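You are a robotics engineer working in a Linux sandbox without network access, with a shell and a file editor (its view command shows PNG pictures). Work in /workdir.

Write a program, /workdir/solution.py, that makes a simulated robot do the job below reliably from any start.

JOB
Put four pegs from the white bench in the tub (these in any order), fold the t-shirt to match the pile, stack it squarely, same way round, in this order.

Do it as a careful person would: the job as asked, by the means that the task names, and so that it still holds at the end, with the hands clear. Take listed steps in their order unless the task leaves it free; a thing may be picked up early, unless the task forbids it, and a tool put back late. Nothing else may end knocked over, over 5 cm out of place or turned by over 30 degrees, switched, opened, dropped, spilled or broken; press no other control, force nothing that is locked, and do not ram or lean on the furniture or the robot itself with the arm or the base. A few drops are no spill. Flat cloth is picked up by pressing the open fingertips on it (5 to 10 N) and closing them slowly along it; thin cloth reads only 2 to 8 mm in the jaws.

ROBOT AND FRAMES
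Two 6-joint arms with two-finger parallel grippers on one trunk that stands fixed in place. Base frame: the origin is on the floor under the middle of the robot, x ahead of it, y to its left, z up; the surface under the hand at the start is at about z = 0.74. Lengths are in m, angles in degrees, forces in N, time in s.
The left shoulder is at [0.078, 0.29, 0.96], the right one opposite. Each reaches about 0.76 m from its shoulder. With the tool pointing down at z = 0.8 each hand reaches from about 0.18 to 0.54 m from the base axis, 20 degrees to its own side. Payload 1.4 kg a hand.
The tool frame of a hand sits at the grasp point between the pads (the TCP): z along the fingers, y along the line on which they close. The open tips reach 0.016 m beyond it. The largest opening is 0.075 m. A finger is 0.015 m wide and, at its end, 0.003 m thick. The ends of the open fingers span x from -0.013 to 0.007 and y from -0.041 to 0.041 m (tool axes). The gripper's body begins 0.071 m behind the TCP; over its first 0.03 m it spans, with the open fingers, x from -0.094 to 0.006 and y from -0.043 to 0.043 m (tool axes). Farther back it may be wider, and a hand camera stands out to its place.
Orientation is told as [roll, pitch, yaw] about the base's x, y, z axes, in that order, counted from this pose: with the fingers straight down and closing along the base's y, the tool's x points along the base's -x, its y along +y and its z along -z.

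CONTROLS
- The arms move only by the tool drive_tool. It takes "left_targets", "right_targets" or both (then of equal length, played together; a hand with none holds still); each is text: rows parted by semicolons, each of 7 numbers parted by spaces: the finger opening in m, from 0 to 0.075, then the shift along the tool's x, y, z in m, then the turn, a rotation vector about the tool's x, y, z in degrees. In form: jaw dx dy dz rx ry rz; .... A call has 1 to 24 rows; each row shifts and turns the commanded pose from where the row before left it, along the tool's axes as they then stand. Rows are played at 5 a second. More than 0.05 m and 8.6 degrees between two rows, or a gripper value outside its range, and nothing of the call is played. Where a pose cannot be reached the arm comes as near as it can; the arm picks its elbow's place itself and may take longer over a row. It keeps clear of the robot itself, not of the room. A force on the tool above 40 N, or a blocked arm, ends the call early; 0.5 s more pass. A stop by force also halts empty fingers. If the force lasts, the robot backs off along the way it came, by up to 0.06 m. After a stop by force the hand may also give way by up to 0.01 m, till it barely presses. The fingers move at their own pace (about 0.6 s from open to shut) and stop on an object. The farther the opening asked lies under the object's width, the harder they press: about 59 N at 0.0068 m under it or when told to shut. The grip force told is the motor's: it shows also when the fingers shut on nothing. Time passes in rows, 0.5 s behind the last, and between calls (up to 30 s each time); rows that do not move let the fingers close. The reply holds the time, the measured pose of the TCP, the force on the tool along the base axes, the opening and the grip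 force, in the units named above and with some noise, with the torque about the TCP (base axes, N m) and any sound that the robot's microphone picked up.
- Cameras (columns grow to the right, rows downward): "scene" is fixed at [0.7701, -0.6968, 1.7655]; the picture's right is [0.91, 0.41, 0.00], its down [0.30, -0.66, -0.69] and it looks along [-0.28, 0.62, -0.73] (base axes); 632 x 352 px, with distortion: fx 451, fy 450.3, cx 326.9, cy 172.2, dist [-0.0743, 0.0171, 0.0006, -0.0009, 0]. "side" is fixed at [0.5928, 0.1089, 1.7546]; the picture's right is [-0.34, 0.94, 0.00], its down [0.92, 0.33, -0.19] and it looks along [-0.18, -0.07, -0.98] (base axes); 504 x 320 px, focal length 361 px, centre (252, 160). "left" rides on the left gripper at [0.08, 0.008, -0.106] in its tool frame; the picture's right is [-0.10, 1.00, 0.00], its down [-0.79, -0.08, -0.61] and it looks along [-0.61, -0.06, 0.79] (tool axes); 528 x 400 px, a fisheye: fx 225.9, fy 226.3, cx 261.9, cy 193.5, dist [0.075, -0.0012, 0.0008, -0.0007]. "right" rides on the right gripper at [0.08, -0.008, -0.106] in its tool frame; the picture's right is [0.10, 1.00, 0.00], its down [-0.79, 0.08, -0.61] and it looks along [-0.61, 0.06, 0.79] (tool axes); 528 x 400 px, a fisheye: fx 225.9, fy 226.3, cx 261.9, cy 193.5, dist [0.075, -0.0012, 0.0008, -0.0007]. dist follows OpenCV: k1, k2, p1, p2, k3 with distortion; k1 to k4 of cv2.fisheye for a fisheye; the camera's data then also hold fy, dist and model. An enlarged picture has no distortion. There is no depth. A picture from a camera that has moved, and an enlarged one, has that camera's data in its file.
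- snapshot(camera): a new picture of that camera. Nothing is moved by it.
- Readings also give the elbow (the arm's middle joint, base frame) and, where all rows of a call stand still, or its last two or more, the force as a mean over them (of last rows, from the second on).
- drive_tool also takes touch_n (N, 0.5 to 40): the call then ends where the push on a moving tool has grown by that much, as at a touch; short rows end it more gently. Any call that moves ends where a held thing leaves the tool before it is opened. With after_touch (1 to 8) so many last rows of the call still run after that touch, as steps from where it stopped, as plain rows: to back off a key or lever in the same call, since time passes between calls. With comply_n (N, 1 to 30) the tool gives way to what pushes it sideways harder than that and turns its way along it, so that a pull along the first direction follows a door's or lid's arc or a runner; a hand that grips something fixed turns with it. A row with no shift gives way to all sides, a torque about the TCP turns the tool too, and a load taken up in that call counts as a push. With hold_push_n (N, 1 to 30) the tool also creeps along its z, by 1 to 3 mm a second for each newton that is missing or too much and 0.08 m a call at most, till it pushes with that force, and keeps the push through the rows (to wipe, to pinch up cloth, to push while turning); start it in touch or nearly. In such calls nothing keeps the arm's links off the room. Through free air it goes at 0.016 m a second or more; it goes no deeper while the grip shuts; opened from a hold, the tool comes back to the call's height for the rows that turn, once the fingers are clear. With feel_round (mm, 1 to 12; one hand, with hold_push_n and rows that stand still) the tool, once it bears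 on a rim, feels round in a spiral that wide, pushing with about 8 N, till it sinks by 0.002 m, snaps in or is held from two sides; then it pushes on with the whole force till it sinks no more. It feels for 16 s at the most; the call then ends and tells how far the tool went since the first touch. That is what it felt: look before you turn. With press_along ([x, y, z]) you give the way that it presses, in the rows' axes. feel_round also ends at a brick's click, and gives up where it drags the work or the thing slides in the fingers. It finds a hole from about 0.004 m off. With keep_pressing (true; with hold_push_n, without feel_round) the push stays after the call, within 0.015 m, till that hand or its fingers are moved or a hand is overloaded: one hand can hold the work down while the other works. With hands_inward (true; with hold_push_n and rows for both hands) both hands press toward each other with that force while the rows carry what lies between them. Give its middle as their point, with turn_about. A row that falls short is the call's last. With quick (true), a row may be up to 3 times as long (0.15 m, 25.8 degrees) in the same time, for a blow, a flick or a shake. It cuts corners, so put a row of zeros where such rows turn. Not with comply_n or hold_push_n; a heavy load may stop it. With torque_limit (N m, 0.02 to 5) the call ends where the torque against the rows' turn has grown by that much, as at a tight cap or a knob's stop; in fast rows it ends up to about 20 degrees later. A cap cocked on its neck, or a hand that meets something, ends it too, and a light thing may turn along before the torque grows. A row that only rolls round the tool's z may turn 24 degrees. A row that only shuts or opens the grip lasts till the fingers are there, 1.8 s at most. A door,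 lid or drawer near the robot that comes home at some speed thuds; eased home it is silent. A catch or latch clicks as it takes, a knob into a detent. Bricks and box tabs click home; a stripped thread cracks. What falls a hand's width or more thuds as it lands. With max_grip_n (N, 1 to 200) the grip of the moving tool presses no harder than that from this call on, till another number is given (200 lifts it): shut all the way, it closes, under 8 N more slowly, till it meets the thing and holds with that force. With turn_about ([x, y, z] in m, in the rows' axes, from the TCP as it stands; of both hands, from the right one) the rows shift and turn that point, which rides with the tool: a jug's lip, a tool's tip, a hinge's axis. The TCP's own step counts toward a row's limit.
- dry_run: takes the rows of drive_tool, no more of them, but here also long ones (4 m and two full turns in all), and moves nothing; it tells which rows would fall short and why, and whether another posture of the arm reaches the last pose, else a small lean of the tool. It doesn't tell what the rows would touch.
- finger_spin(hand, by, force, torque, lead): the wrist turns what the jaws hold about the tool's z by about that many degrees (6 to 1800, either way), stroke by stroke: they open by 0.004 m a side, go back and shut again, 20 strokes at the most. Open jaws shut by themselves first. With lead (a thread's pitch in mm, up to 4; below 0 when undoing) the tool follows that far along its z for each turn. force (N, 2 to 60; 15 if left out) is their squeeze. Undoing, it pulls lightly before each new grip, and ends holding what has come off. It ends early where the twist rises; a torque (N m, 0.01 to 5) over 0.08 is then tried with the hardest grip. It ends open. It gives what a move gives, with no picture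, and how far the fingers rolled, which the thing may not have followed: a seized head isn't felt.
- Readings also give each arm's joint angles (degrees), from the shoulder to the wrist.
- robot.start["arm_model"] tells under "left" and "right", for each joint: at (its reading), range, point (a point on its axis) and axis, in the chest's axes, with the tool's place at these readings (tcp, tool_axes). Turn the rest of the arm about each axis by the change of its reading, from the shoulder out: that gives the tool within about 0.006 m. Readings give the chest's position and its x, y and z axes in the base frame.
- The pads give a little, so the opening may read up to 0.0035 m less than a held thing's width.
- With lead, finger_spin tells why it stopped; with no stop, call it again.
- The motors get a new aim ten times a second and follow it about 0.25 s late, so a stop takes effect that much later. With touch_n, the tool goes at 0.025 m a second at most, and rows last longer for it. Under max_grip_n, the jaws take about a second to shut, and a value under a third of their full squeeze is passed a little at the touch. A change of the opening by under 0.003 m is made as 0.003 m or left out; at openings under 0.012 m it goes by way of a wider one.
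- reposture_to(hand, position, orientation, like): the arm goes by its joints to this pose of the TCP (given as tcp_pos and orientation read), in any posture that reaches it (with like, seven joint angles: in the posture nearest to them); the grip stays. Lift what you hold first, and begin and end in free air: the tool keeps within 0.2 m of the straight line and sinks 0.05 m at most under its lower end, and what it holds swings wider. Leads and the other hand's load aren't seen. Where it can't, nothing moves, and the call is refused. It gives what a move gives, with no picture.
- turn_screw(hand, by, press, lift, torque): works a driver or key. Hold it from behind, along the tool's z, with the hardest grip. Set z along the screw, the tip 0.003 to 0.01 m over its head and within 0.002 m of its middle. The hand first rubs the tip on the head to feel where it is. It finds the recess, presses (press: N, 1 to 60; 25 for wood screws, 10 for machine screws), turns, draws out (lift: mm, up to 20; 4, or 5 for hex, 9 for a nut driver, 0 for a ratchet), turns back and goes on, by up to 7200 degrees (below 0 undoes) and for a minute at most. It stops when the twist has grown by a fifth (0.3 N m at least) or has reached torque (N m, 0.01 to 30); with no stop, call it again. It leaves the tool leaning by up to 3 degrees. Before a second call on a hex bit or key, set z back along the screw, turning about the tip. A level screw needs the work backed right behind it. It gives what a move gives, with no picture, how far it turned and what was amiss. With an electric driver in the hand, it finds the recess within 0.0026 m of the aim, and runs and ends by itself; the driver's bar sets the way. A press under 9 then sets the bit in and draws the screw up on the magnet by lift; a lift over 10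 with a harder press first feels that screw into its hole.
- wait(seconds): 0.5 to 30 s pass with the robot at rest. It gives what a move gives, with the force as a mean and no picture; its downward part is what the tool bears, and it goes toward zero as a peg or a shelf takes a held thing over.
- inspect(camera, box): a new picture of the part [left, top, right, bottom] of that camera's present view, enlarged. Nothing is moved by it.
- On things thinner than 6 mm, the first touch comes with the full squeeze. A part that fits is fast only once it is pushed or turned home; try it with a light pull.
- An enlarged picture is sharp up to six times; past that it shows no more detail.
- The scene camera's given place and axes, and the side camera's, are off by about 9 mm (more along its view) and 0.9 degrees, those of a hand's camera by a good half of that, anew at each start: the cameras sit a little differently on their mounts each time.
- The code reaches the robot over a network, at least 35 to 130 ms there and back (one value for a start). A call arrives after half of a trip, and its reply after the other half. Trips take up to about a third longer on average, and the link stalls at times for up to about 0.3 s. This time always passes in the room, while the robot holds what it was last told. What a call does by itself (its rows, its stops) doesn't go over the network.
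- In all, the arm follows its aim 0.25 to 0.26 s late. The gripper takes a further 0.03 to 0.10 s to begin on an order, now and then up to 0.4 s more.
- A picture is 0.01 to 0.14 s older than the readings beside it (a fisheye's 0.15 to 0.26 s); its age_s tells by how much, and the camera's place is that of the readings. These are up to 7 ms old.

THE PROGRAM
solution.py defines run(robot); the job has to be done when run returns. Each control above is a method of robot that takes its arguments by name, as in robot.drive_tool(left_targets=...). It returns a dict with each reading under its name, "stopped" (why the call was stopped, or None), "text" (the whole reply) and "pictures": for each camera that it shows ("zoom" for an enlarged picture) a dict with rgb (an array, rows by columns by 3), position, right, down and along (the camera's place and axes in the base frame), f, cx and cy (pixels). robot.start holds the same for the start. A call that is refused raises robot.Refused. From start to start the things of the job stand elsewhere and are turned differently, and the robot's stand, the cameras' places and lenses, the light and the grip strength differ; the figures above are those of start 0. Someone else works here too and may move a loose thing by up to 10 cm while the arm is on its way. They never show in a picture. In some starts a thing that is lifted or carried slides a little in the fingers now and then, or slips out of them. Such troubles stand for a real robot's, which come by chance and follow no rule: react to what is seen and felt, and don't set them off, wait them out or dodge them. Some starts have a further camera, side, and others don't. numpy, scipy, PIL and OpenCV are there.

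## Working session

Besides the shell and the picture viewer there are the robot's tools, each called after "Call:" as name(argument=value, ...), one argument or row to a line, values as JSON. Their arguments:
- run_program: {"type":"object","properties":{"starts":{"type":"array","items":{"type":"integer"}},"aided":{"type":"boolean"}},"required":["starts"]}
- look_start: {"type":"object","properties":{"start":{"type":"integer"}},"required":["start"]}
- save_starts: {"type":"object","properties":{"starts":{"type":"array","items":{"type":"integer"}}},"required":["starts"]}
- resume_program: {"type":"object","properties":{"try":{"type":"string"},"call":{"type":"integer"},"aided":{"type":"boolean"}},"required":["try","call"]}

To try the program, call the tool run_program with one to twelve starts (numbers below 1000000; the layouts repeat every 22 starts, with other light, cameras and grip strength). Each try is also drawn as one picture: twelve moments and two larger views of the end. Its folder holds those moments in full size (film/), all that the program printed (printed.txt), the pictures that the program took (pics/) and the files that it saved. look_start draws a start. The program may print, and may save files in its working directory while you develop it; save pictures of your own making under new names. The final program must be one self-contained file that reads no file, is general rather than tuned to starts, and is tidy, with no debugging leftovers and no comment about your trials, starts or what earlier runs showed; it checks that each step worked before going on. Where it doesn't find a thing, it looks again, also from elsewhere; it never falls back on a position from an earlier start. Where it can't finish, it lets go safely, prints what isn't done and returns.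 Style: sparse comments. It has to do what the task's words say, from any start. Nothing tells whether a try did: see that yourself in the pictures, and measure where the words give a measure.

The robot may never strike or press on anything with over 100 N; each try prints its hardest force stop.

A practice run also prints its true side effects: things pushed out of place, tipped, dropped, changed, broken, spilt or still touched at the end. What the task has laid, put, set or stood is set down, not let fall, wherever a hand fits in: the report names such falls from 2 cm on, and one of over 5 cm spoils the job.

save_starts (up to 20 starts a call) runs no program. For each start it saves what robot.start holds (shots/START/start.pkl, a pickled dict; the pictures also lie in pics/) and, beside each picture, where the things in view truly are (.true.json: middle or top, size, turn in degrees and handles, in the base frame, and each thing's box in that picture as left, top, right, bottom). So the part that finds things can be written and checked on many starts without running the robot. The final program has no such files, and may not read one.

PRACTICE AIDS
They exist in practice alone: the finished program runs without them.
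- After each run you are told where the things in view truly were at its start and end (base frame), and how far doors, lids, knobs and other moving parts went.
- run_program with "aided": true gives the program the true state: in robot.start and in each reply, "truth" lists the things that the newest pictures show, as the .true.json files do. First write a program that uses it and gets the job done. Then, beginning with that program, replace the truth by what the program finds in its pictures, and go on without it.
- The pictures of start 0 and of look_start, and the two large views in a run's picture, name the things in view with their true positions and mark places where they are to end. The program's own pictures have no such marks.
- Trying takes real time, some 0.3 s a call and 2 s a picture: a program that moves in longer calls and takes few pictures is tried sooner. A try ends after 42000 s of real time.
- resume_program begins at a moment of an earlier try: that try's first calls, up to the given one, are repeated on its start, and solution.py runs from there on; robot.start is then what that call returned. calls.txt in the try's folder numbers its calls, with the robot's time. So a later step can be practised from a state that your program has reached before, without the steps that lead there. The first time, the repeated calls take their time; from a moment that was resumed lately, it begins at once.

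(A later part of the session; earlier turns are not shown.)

```bash
cd /workdir && ls && wc -l src/* exp/* && cat build.sh
```

```text
__pycache__
build.sh
dev.py
exp
fake.py
faketest.py
mkwhich.py
mont.py
old
pics
runs
shots
show.py
sim
solution.py
src
start0
tmp
v
   175 src/a_kin.py
    58 src/b_cam.py
   312 src/c_body.py
   303 src/d_see.py
   169 src/e_bench.py
   171 src/f_pegs.py
    73 src/g_shape.py
    79 src/h_hold.py
   176 src/i_shirt.py
    97 src/j_stack.py
    23 exp/cal.py
    23 exp/cal2.py
    43 exp/devlib.py
    26 exp/e1.py
    50 exp/e2.py
    26 exp/e3.py
   143 exp/e4.py
    50 exp/e5.py
    19 exp/e6.py
    16 exp/e7.py
    46 exp/e8.py
    30 exp/pnp.py
     4 exp/which.py
  2112 total
#!/bin/bash
# usage: build.sh main.py
cd /workdir; : > solution.py
for f in src/[a-y]_*.py "$@"; do cat $f >> solution.py; printf '\n\n' >> solution.py; done
python3 -m py_compile solution.py; date
```

```bash
cd /workdir && cat src/a_kin.py src/c_body.py
```

```text
import contextlib
import itertools
from collections import namedtuple

import cv2
import numpy as np
from scipy import ndimage, optimize
from scipy.spatial import cKDTree
from scipy.spatial.transform import Rotation

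HANDS = ("left", "right")
SIGN = {"left": 1.0, "right": -1.0}
OTHER = {"left": "right", "right": "left"}
UP = np.array([0.0, 0.0, 1.0])
DOWNWARD = np.diag([-1.0, 1.0, -1.0])
BENCH = 0.74
OPEN = 0.075
TIP = 0.016
JOINTS = [0, 1, 3, 4, 5, 6]
STRAIGHT = 12.0
HAND_BALLS = np.array([[-0.044, 0, -0.166, 0.04], [-0.044, 0, -0.105, 0.05],
                       [0.035, 0, -0.118, 0.012], [0.087, 0, -0.116, 0.018]])
FINGER_BALLS = np.array([[-0.072, 0.018, -0.068, 0.025], [-0.018, 0.018, -0.062, 0.025],
                         [-0.012, 0.01, -0.028, 0.016], [-0.003, 0.002, 0.003, 0.011]])


class Failure(Exception):
    """A step could not be done."""


# ---------------------------------------------------------------- geometry

def unit(v):
    v = np.asarray(v, float)
    return v / (np.linalg.norm(v, axis=-1, keepdims=True) + 1e-12)


def norm(v):
    return np.linalg.norm(v, axis=-1)


def wrap(angle, period=360.0):
    return (angle + period / 2) % period - period / 2


def heading(v):
    v = np.asarray(v, float)
    return np.degrees(np.arctan2(v[..., 1], v[..., 0]))


def way(angle):
    return np.stack([np.cos(np.radians(angle)), np.sin(np.radians(angle))], -1)


def at(xy, z):
    xy = np.asarray(xy, float)
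    return np.stack(np.broadcast_arrays(xy[..., 0], xy[..., 1], z), -1)


def turn(vector):
    vector = np.array(vector, float)
    return Rotation.from_rotvec(vector.reshape(-1, 3), degrees=True).as_matrix().reshape(vector.shape + (3,))


def turn_of(matrix):
    return Rotation.from_matrix(matrix).as_rotvec(degrees=True)


def apply(matrix, vector):
    return (matrix @ vector[..., None])[..., 0]


def facing(yaw, lean=0.0, toward=None):
    """Tool axes: fingers down, turned by yaw, then with the tips leant toward a heading."""
    yaw, lean, toward = np.broadcast_arrays(yaw, lean, yaw if toward is None else toward)
    return turn(at(way(toward - 90), 0) * lean[..., None]) @ turn(UP * yaw[..., None]) @ DOWNWARD


class Frame:
    """A place and a heading on the bench; its own axes run ahead and to the left."""

    def __init__(self, origin, yaw):
        self.origin, self.yaw = np.array(origin[:2], float), float(wrap(yaw))
        self.axes = way([self.yaw, self.yaw + 90])

    def world(self, points):
        return np.asarray(points, float) @ self.axes + self.origin

    def local(self, points):
        return (np.asarray(points, float)[..., :2] - self.origin) @ self.axes.T


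class Arm:
    """Kinematics of one arm, from the robot's arm model; all of it works on stacks of poses."""

    def __init__(self, hand, model, chest):
        self.hand = hand
        self.q0 = np.array(model["at"], float)[JOINTS]
        self.range = np.array(model["range"], float)[JOINTS]
        self.point = np.array(model["point"], float)[JOINTS] + chest
        self.axis = unit(np.array(model["axis"], float)[JOINTS])
        self.tcp0 = np.array(model["tcp"], float) + chest
        self.axes0 = Rotation.from_matrix(np.array(model["tool_axes"], float).T).as_matrix()
        p, a = self.point, self.axis
        along = np.linalg.lstsq(np.c_[a[4], -a[5]], p[5] - p[4], rcond=None)[0][0]
        wrist = p[4] = p[4] + along * a[4]
        self.base = p[0][:2]
        self.offset = self.axes0.T @ (self.tcp0 - wrist)
        self.shoulder = np.array([norm(p[1][:2] - self.base), p[1][2]])
        self.links = [norm(p[2] - p[1]), norm(p[3] - p[2]), norm(wrist - p[3])]
        across = np.cross(UP, at(unit(wrist[:2] - self.base), 0))
        self.sense = np.sign([a[0][2], 1, 1, 1, a[4] @ np.cross(wrist - p[3], across), a[5] @ self.axes0[:, 2]])
        upper, fore, _ = self.links
        self.longest = np.sqrt(upper ** 2 + fore ** 2 + 2 * upper * fore * np.cos(np.radians(STRAIGHT)))
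        self.zero = self.bias = np.zeros(6)
        self.zero = self.q0 - self.solve(self.tcp0, self.axes0)[0]
        knee = p[2] + 0.06 * np.cross(unit(p[3] - p[2]), across)
        self.flesh = {1: np.c_[np.linspace(p[1], p[2], 5)[1:], [0.045, 0.045, 0.045, 0.055]],
                      2: np.c_[np.linspace(knee, p[3], 6), [0.048, 0.042, 0.04, 0.04, 0.045, 0.048]],
                      3: np.c_[[wrist + 0.068 * a[4] * self.sense[4]], [0.044]]}

    def chain(self, q):
        """The rotation and shift that each joint's link has made since the start."""
        rot, shift = np.eye(3), np.zeros(3)
        steps = turn(self.axis * (np.asarray(q) + self.bias - self.q0)[..., None])
        for point, step in zip(self.point, np.moveaxis(steps, -3, 0)):
            rot, shift = rot @ step, apply(rot, point - step @ point) + shift
            yield rot, shift

    def forward(self, q):
        rot, shift = list(self.chain(q))[-1]
        return rot @ self.tcp0 + shift, rot @ self.axes0

    def balls(self, q, jaw=OPEN):
        """Balls (x, y, z, radius) that cover the arm; the last four are the fingers' ends."""
        links = list(self.chain(q))
        finger = FINGER_BALLS + [0, jaw / 2, 0, 0]
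        hand = np.vstack([HAND_BALLS, np.stack([finger, finger * [1, -1, 1, 1]], 1).reshape(-1, 4)])
        parts = {**self.flesh, 5: np.c_[self.tcp0 + hand[:, :3] @ self.axes0.T, hand[:, 3]]}
        centres = np.concatenate([part[:, :3] @ np.swapaxes(links[i][0], -1, -2) + links[i][1][..., None, :]
                                  for i, part in parts.items()], -2)
        radii = np.concatenate([part[:, 3:] for part in parts.values()])
        return np.concatenate([centres, radii + 0 * centres[..., :1]], -1)

    def solve(self, pos, axes):
        """Joint readings for a pose, and the room (degrees) that each joint has left."""
        wrist = pos - axes @ self.offset
        flat = wrist[..., :2] - self.base
        radius = norm(flat) + 1e-9
        c, s = flat[..., 0] / radius, flat[..., 1] / radius
        x, z = ((c * v[..., 0] + s * v[..., 1], c * v[..., 1] - s * v[..., 0], v[..., 2])
                for v in (axes[..., 0], axes[..., 2]))
        pitch, side = np.arctan2(z[0], -z[2]), np.arcsin(np.clip(z[1], -1, 1))
        cp, sp = np.sin(pitch), np.cos(pitch)
        roll = np.arctan2(x[0] * z[1] * cp + x[1] * (z[2] * sp - z[0] * cp) - x[2] * z[1] * sp,
                          x[0] * sp + x[2] * cp)
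        upper, fore, last = self.links
        r, h = radius - last * cp - self.shoulder[0], wrist[..., 2] + last * sp - self.shoulder[1]
        cos_bend = (r * r + h * h - upper ** 2 - fore ** 2) / (2 * upper * fore)
        bend = np.arccos(np.clip(cos_bend, -1, 1))
        first = -np.arctan2(h, r) - np.arctan2(fore * np.sin(bend), upper + fore * np.cos(bend))
        raw = np.degrees(np.stack([np.arctan2(s, c), first, bend, np.pi / 2 - pitch - first - bend, side, roll], -1))
        middle = self.range.mean(1)
        q = middle + wrap(self.zero + self.sense * raw - self.bias - middle)
        room = np.minimum(q - self.range[:, 0], self.range[:, 1] - q)
        room[..., 2] = np.minimum(2 + 500 * (self.longest - np.hypot(r, h)), self.range[2, 1] - q[..., 2])
        return q, room

    def outreach(self, q):
        """How far the wrist is ahead of the axis of the first joint."""
        pitches = np.cumsum(np.radians(q + self.bias - self.zero)[..., 1:4], -1)
        return self.shoulder[0] + np.cos(pitches) @ self.links

    def bearing(self, xy):
        return heading(np.asarray(xy)[..., :2] - self.base)
# ---------------------------------------------------------------- motion

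# How firmly a hand's yaw, lean and sideways tilt are held to the wish, per degree.
LOOSE = (0.004, 0.008, 0.008)
LEVEL = (0.03, 0.02, 0.6)
SQUARE = (0.1, 0.02, 0.3)
SUPPLE = (0.04, 0.025, 0.025)
STIFF = (0.2, 0.1, 0.1)
RIGID = (0.6, 0.6, 0.6)
PARK = np.array([26.0, -32, 66, 83, 70, 83])
TRUNK_HALF = np.array([0.125, 0.38])
TRUNK_TOP = 0.897

# A place for the fingertips, with the yaw and slant wished there and the tie to the station before.
Station = namedtuple("Station", "tip yaw firm tie slant", defaults=(LOOSE, SUPPLE, (0, 0)))
Plan = namedtuple("Plan", "cost poses")


def tool_axes(angles):
    yaw, lean, tilt = np.moveaxis(np.asarray(angles, float), -1, 0)
    return turn(UP * yaw[..., None]) @ turn(np.stack([tilt, -lean, 0 * yaw], -1)) @ DOWNWARD


def tip_of(pose):
    return pose[0] + TIP * pose[1][:, 2]


def yaw_of(pose):
    return heading(pose[1][:, 1]) - 90


def apart(a, b):
    """For each ball of a, its gap to the nearest ball of b."""
    p, q = a[..., :3], np.swapaxes(b[..., :3], -1, -2)
    squares = (p * p).sum(-1)[..., None] + (q * q).sum(-2)[..., None, :] - 2 * p @ q
    return (np.sqrt(np.maximum(squares, 0)) - b[..., None, :, 3]).min(-1) - a[..., 3]


class Room:
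    """What the arms have to keep clear of: the bench, the wall on the left, and upright boxes."""

    def __init__(self):
        self.wall = 0.47
        self.boxes = {"trunk": (Frame((0, 0), 0), TRUNK_HALF + 0.024, 0.825, TRUNK_TOP + 0.008),
                      "post": (Frame((0, 0), 0), (0.04, 0.04), 0.9, 2.0)}

    def clearance(self, balls, caution):
        x, y, z, radius = np.moveaxis(balls, -1, 0)
        pressed_in = np.maximum(BENCH - (z - radius)[..., -2:].min(-1, keepdims=True), 0)
        gap = np.minimum(z + pressed_in - BENCH, self.wall - y)
        for frame, half, low, high in self.boxes.values():
            (c, s), dx, dy = frame.axes[0], x - frame.origin[0], y - frame.origin[1]
            off = np.array([abs(c * dx + s * dy) - half[0], abs(c * dy - s * dx) - half[1],
                            np.maximum(low - z, z - high)])
            gap = np.minimum(gap, np.sqrt((np.maximum(off, 0) ** 2).sum(0)) + np.minimum(off.max(0), 0) - caution)
        return gap - radius


class Body:
    """The two arms: where they truly are, and how they can get to other places."""

    def __init__(self, robot):
        self.robot = robot
        self.now = robot.start
        self.room = Room()
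        chest = np.array(self.now["chest position"], float)
        self.arm, self.model = ({h: Arm(h, self.now["arm_model"][h], chest) for h in HANDS} for _ in range(2))
        self.order = {h: self.reading(h) for h in HANDS}
        self.jaw = {h: OPEN for h in HANDS}
        self.unsure, self.caution = set(), 0.0

    def reading(self, hand):
        angles = self.now[hand + "_orientation"]
        return (np.array(self.now[hand + "_tcp_pos"], float),
                Rotation.from_euler("xyz", angles, degrees=True).as_matrix() @ DOWNWARD)

    def joints(self, hand):
        return self.model[hand].solve(*self.reading(hand))[0]

    def aim(self, hand):
        return self.model[hand].solve(*self.order[hand])[0]

    def pose(self, hand):
        return self.arm[hand].forward(self.joints(hand))

    def tip(self, hand):
        return tip_of(self.pose(hand))

    def width(self, hand):
        return self.now[hand + "_gripper_width"]

    def force(self, hand):
        return np.array(self.now[hand + "_contact_force"], float)

    def gaps(self, joints, jaws):
        """For each arm named, the room that its balls leave to the other arm and to the things around."""
        balls = {h: self.arm[h].balls(joints[h] if h in joints else PARK, jaws[h]) for h in HANDS}
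        return {h: (apart(balls[h], balls[OTHER[h]]), self.room.clearance(balls[h], self.caution)) for h in joints}

    def slack(self, hands, tips, angles, jaw):
        """How far these poses are from every limit; one unit is a degree or 2 mm."""
        axes = tool_axes(angles)
        solved = {h: self.arm[h].solve(tips[:, i] - TIP * axes[..., i, :, 2], axes[..., i, :, :])
                  for i, h in enumerate(hands)}
        parts = [room - 3 for _, room in solved.values()]
        for other, around in self.gaps({h: q for h, (q, _) in solved.items()}, dict.fromkeys(HANDS, jaw)).values():
            parts += [(other[..., :-4] - 0.016 - self.caution) * 500, (around[..., :-4] - 0.005) * 500]
        return np.concatenate(parts, -1)

    def first_guesses(self, hand, stations, flips):
        """Wished and trial angles of one hand, for each way round that it may be turned."""
        arm, tips = self.arm[hand], np.array([s.tip for s in stations])
        out, leans = arm.bearing(tips), np.arange(5.0, 110, 5)[:, None]
        for flip in flips:
            yaw = np.array([s.yaw for s in stations], float)
            off = wrap((yaw - out).mean() + flip)
            yaw += off - (yaw - out).mean()
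            if abs(off) < 125 or len(flips) == 1:
                start = out + np.clip(yaw - out, -100, 100)
                trial = np.dstack([start + 0 * leans, leans[..., None] * way(out - start)])
                axes = tool_axes(trial)
                room = arm.solve(tips - TIP * axes[..., 2], axes)[1].min(-1)
                slants = [Frame((0, 0), angle).local(s.slant) for angle, s in zip(yaw, stations)]
                yield np.c_[yaw, slants], trial[np.minimum(room, 3).argmax(0), np.arange(len(yaw))]

    def plan(self, paths, jaw=0.05, flips=(0, 180)):
        """Poses through the stations of each hand, the other being parked; None if there are none."""
        hands = list(paths)
        tips, firm, tie = (np.stack([[s[k] for s in paths[h]] for h in hands], 1).astype(float) for k in (0, 2, 3))
        if max(norm(tips[:, i, :2] - self.arm[h].base).max() for i, h in enumerate(hands)) > 0.76:
            return None
        guesses = list(itertools.product(*(self.first_guesses(h, paths[h], flips) for h in hands)))
        count, size = len(tips), 3 * len(hands)
        wish, x = np.array(guesses).transpose(2, 0, 3, 1, 4).reshape(2, -1, count * size)
        steps = tie.reshape(-1, 1)[size:] * (np.eye(count * size)[size:] - np.eye(count * size)[:-size])
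        spring = np.diag(firm.ravel() ** 2) + steps.T @ steps
        nudges = np.vstack([np.zeros(size), 0.1 * np.eye(size)]).reshape(-1, 1, 1, len(hands), 3)
        best, lowest = None, np.full(len(x), np.inf)
        for stride in np.geomspace(22, 1.5, 20):
            slack = self.slack(hands, tips, x.reshape(-1, count, len(hands), 3) + nudges, jaw)
            strain = 0.6 * np.log1p(np.exp(np.clip(2 - slack, -12, 12))) + 0.6 * np.maximum(-10 - slack, 0)
            pull = (x - wish) @ spring
            cost = (pull * (x - wish)).sum(1) + (strain[0] ** 2).sum((1, 2))
            for k in np.flatnonzero(slack[0].min((1, 2)) > -0.5):
                if best is None or cost[k] < best[0]:
                    best = cost[k], x[k].copy()
            slope = (strain[1:] - strain[0]).transpose(1, 2, 0, 3) / 0.1
            matrix = np.tile(spring + 2e-4 * np.eye(count * size), (len(x), 1, 1))
            for k in range(count):
                part = slice(k * size, (k + 1) * size)
                matrix[:, part, part] += slope[:, k] @ np.swapaxes(slope[:, k], 1, 2)
            step = np.linalg.solve(matrix, (pull + apply(slope, strain[0]).reshape(len(x), -1))[..., None])[..., 0]
            x = x - step * np.minimum(1, stride / (abs(step).max(1, keepdims=True) + 1e-9))
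            lowest = np.minimum(lowest, cost)
            going = (abs(step).max(1) > 0.7) & ((stride > 10) | (lowest < 3 * (best[0] if best else 100) + 5))
            x, wish, lowest = x[going], wish[going], lowest[going]
            if not len(x):
                break
        if best is None:
            return None
        axes = tool_axes(best[1].reshape(count, -1, 3))
        return Plan(best[0], {h: list(zip(tips[:, i] - TIP * axes[:, i, :, 2], axes[:, i]))
                              for i, h in enumerate(hands)})

    def drive(self, rows, **options):
        """One call with rows of (position, axes, jaw) for each hand; tells whether all of them ran."""
        for hand, path in rows.items():
            pos, axes, jaws = (np.array(column) for column in zip(*path))
            text = []
            for *order, jaw in zip(*self.model[hand].forward(self.arm[hand].solve(pos, axes)[0]), jaws):
                last_pos, last_axes = self.order[hand]
                shift, spin = last_axes.T @ (order[0] - last_pos), turn_of(last_axes.T @ order[1])
                if norm(shift) > 0.0499 or norm(spin) > 8.55:
                    options["quick"] = True
                self.order[hand], self.jaw[hand] = order, jaw
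                text.append(" ".join("%.5f" % v for v in (jaw, *shift, *spin)))
            options[hand + "_targets"] = "; ".join(text)
        self.now = self.robot.drive_tool(**options)
        short = "out of reach" in self.now["text"]
        if short:
            self.unsure |= set(rows)
            self.caution = min(self.caution + 0.004 * ("would meet" in self.now["text"]), 0.012)
        if self.now["stopped"] or short and any(self.strayed(h) for h in rows):
            self.order.update({h: self.reading(h) for h in rows})
            return False
        return True

    def strayed(self, hand):
        (pos, axes), (true_pos, true_axes) = self.order[hand], self.reading(hand)
        return norm(pos - true_pos) > 0.025 or norm(turn_of(axes.T @ true_axes)) > 7

    def park(self):
        """Takes both hands up and back, where they hide nothing and see the whole bench."""
        for _ in range(3):
            with contextlib.suppress(Failure):
                if Move(self).park().attempt():
                    break
        else:
            self.unsure = set(HANDS)
        for hand in sorted(self.unsure):
            pos, axes = self.model[hand].forward(PARK)
            angles = Rotation.from_matrix(axes @ DOWNWARD).as_euler("xyz", degrees=True)
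            self.now = self.robot.reposture_to(hand=hand, position=pos.tolist(), orientation=angles.tolist(),
                                               like=np.insert(PARK, 2, 0).tolist())
            self.order[hand] = self.reading(hand) if self.now["stopped"] else (pos, axes)
            self.unsure.remove(hand)


class Move:
    """Collects the rows of a movement of one hand or both, and plays them."""

    def __init__(self, body):
        self.body = body
        self.rows = {h: [(*body.arm[h].forward(body.aim(h)), body.jaw[h])] for h in HANDS}
        self.moving = set()

    def last(self, hand):
        return self.rows[hand][-1]

    def add(self, rows):
        self.moving |= set(rows)
        count = max(map(len, rows.values()), default=0)
        for hand in HANDS:
            self.rows[hand] += rows.get(hand, [self.last(hand)] * count)
        return self

    def follow(self, paths, speed=0.25, jaw=None):
        """Straight lines through the poses of each hand, kept in step; the fingers go to an opening meanwhile."""
        pos, axes = ({h: np.array([p[k] for p in [self.last(h), *path]]) for h, path in paths.items()} for k in (0, 1))
        spins = {h: turn_of(np.swapaxes(a[:-1], 1, 2) @ a[1:]) for h, a in axes.items()}
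        opening = {h: 0 if jaw is None else jaw - self.last(h)[2] for h in paths}
        effort = np.max([np.maximum(np.maximum(norm(np.diff(pos[h], axis=0)), abs(opening[h]) / 2) * 5 / speed,
                                    norm(spins[h]) / min(8 + 40 * speed, 24)) for h in paths], 0)
        done = np.r_[0, np.cumsum(effort + 1e-9)]
        shares = np.linspace(0, 1, max(int(done[-1] + 0.97), 1) + 1)[1:]
        marks = np.interp(shares * done[-1], done, np.arange(len(done)))
        legs = np.minimum(marks.astype(int), len(effort) - 1)
        return self.add({h: [(pos[h][k] + part * (pos[h][k + 1] - pos[h][k]), axes[h][k] @ turn(part * spins[h][k]),
                              self.last(h)[2] + share * opening[h]) for k, part, share in zip(legs, marks - legs, shares)]
                         for h in paths})

    def take(self, plan, first, last=None, speed=0.25, jaw=None):
        """Follows a plan from one of its stations to another."""
        last = first if last is None else last
        return self.follow({h: p[first:last + 1 or None] for h, p in plan.poses.items()}, speed, jaw)

    def grip(self, hands, jaw, rows=1):
        """Works the fingers over so many rows; the slight jiggle keeps these rows short."""
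        shares = np.linspace(0, 1, rows + 1)[1:]
        return self.add({h: [(pos + UP * 2e-4 * (k % 2 - 0.5), axes, was + (jaw - was) * share)
                             for k, share in enumerate(shares)] for h in hands for pos, axes, was in [self.last(h)]})

    def pause(self, rows):
        return self.add({h: [self.last(h)] * rows for h in self.moving})

    def swing(self, goals, jaws=()):
        """Takes the hands by their joints to these joint angles, bending round what is in the way."""
        body, share = self.body, np.linspace(0, 1, 21)[:, None]
        first = {h: body.arm[h].solve(*self.last(h)[:2])[0] for h in HANDS}
        jaws = {h: jaws[h] if h in jaws else self.last(h)[2] for h in HANDS}
        goals = {h: q for h, q in goals.items() if abs(q - first[h]).max() > 0.3 or jaws[h] != self.last(h)[2]}
        if not goals:
            return self
        dice, best = np.random.default_rng(0), (-np.inf, None)
        for sizes in (np.zeros(5), np.linspace(4, 20, 25), np.linspace(15, 45, 50)):
            ways, stagger = dict(first), np.resize([0, 0.25, -0.25, 0.5, -0.5], (len(sizes), 1, 1)) * (len(goals) - 1)
            for h, goal in goals.items():
                done = np.clip((share - np.maximum(SIGN[h] * stagger, 0)) / (1 - abs(stagger)), 0, 1)
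                bulge = dice.normal([-0.2, -0.5, 0, -0.2, 0, 0], [0.6, 0.4, 0.6, 0.6, 0.4, 0.4], (len(sizes), 1, 6))
                ways[h] = first[h] + (goal - first[h]) * done + bulge * sizes[:, None, None] * np.sin(np.pi * done)
                ways[h] = np.clip(ways[h], body.arm[h].range[:, 0] + [1, 1, 8, 1, 1, 1], body.arm[h].range[:, 1] - 1)
            gaps = body.gaps(ways, jaws)
            ahead = [body.arm[h].outreach(ways[h])[..., None] - 0.03 for h in goals]
            gaps = np.concatenate([gap for h in goals for gap in gaps[h]] + ahead, -1)
            grown = 0.1 * np.maximum(share - abs(stagger), 0)
            need = np.minimum(np.minimum(gaps[:, :1] + grown, gaps[:, -1:] + grown[:, ::-1]), 0.03)
            spare = np.minimum((gaps - need).min((1, 2)) + 0.012, 0)
            if spare.max() > best[0]:
                best = spare.max(), {h: ways[h][spare.argmax()] for h in goals}
            if best[0] >= 0:
                break
        if sizes[0] > 10: log("swing", best[0])  #DEV
        if best[0] < -0.02:
            raise Failure("there is no clear way for the arm")
        effort = 1e-9
        for h, q in best[1].items():
            pos, axes = body.arm[h].forward(q)
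            spins = turn_of(np.swapaxes(axes[:-1], 1, 2) @ axes[1:])
            effort = np.maximum(effort, np.max([norm(np.diff(pos, axis=0)) / 0.12, norm(spins) / 22,
                                                abs(np.diff(q, axis=0)).max(1) / 20], 0))
        done = np.r_[0, np.cumsum(effort)]
        pace = np.r_[0.6, np.ones(max(int(np.ceil(done[-1] - 1.5)), 0)), 0.65, 0.25]
        marks = np.cumsum(pace) * done[-1] / pace.sum()
        return self.add({h: [(*pose, jaws[h]) for pose in zip(*body.arm[h].forward(
            np.array([np.interp(marks, done, column) for column in q.T]).T))] for h, q in best[1].items()})

    def begin(self, plan, jaw=None, station=0):
        """Swings to a station of a plan, and parks the hand that has no part in it."""
        return self.swing({h: self.body.arm[h].solve(*plan.poses[h][station])[0] if h in plan.poses else PARK
                           for h in HANDS}, {h: jaw for h in plan.poses if jaw is not None})

    def park(self):
        return self.swing(dict.fromkeys(HANDS, PARK), {h: 0.015 for h in HANDS if self.last(h)[2]}).pause(1)

    def attempt(self, **options):
        count = len(self.rows["left"]) - 1
        return not count or all(self.body.drive({h: [self.rows[h][k] for k in part] for h in self.moving}, **options)
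                                for part in np.array_split(np.arange(1, count + 1), -(-count // 24)))

    def play(self, **options):
        if not self.attempt(**options):
            raise Failure("a movement was stopped (%s)" % (self.body.now["stopped"] or "out of reach"))
```

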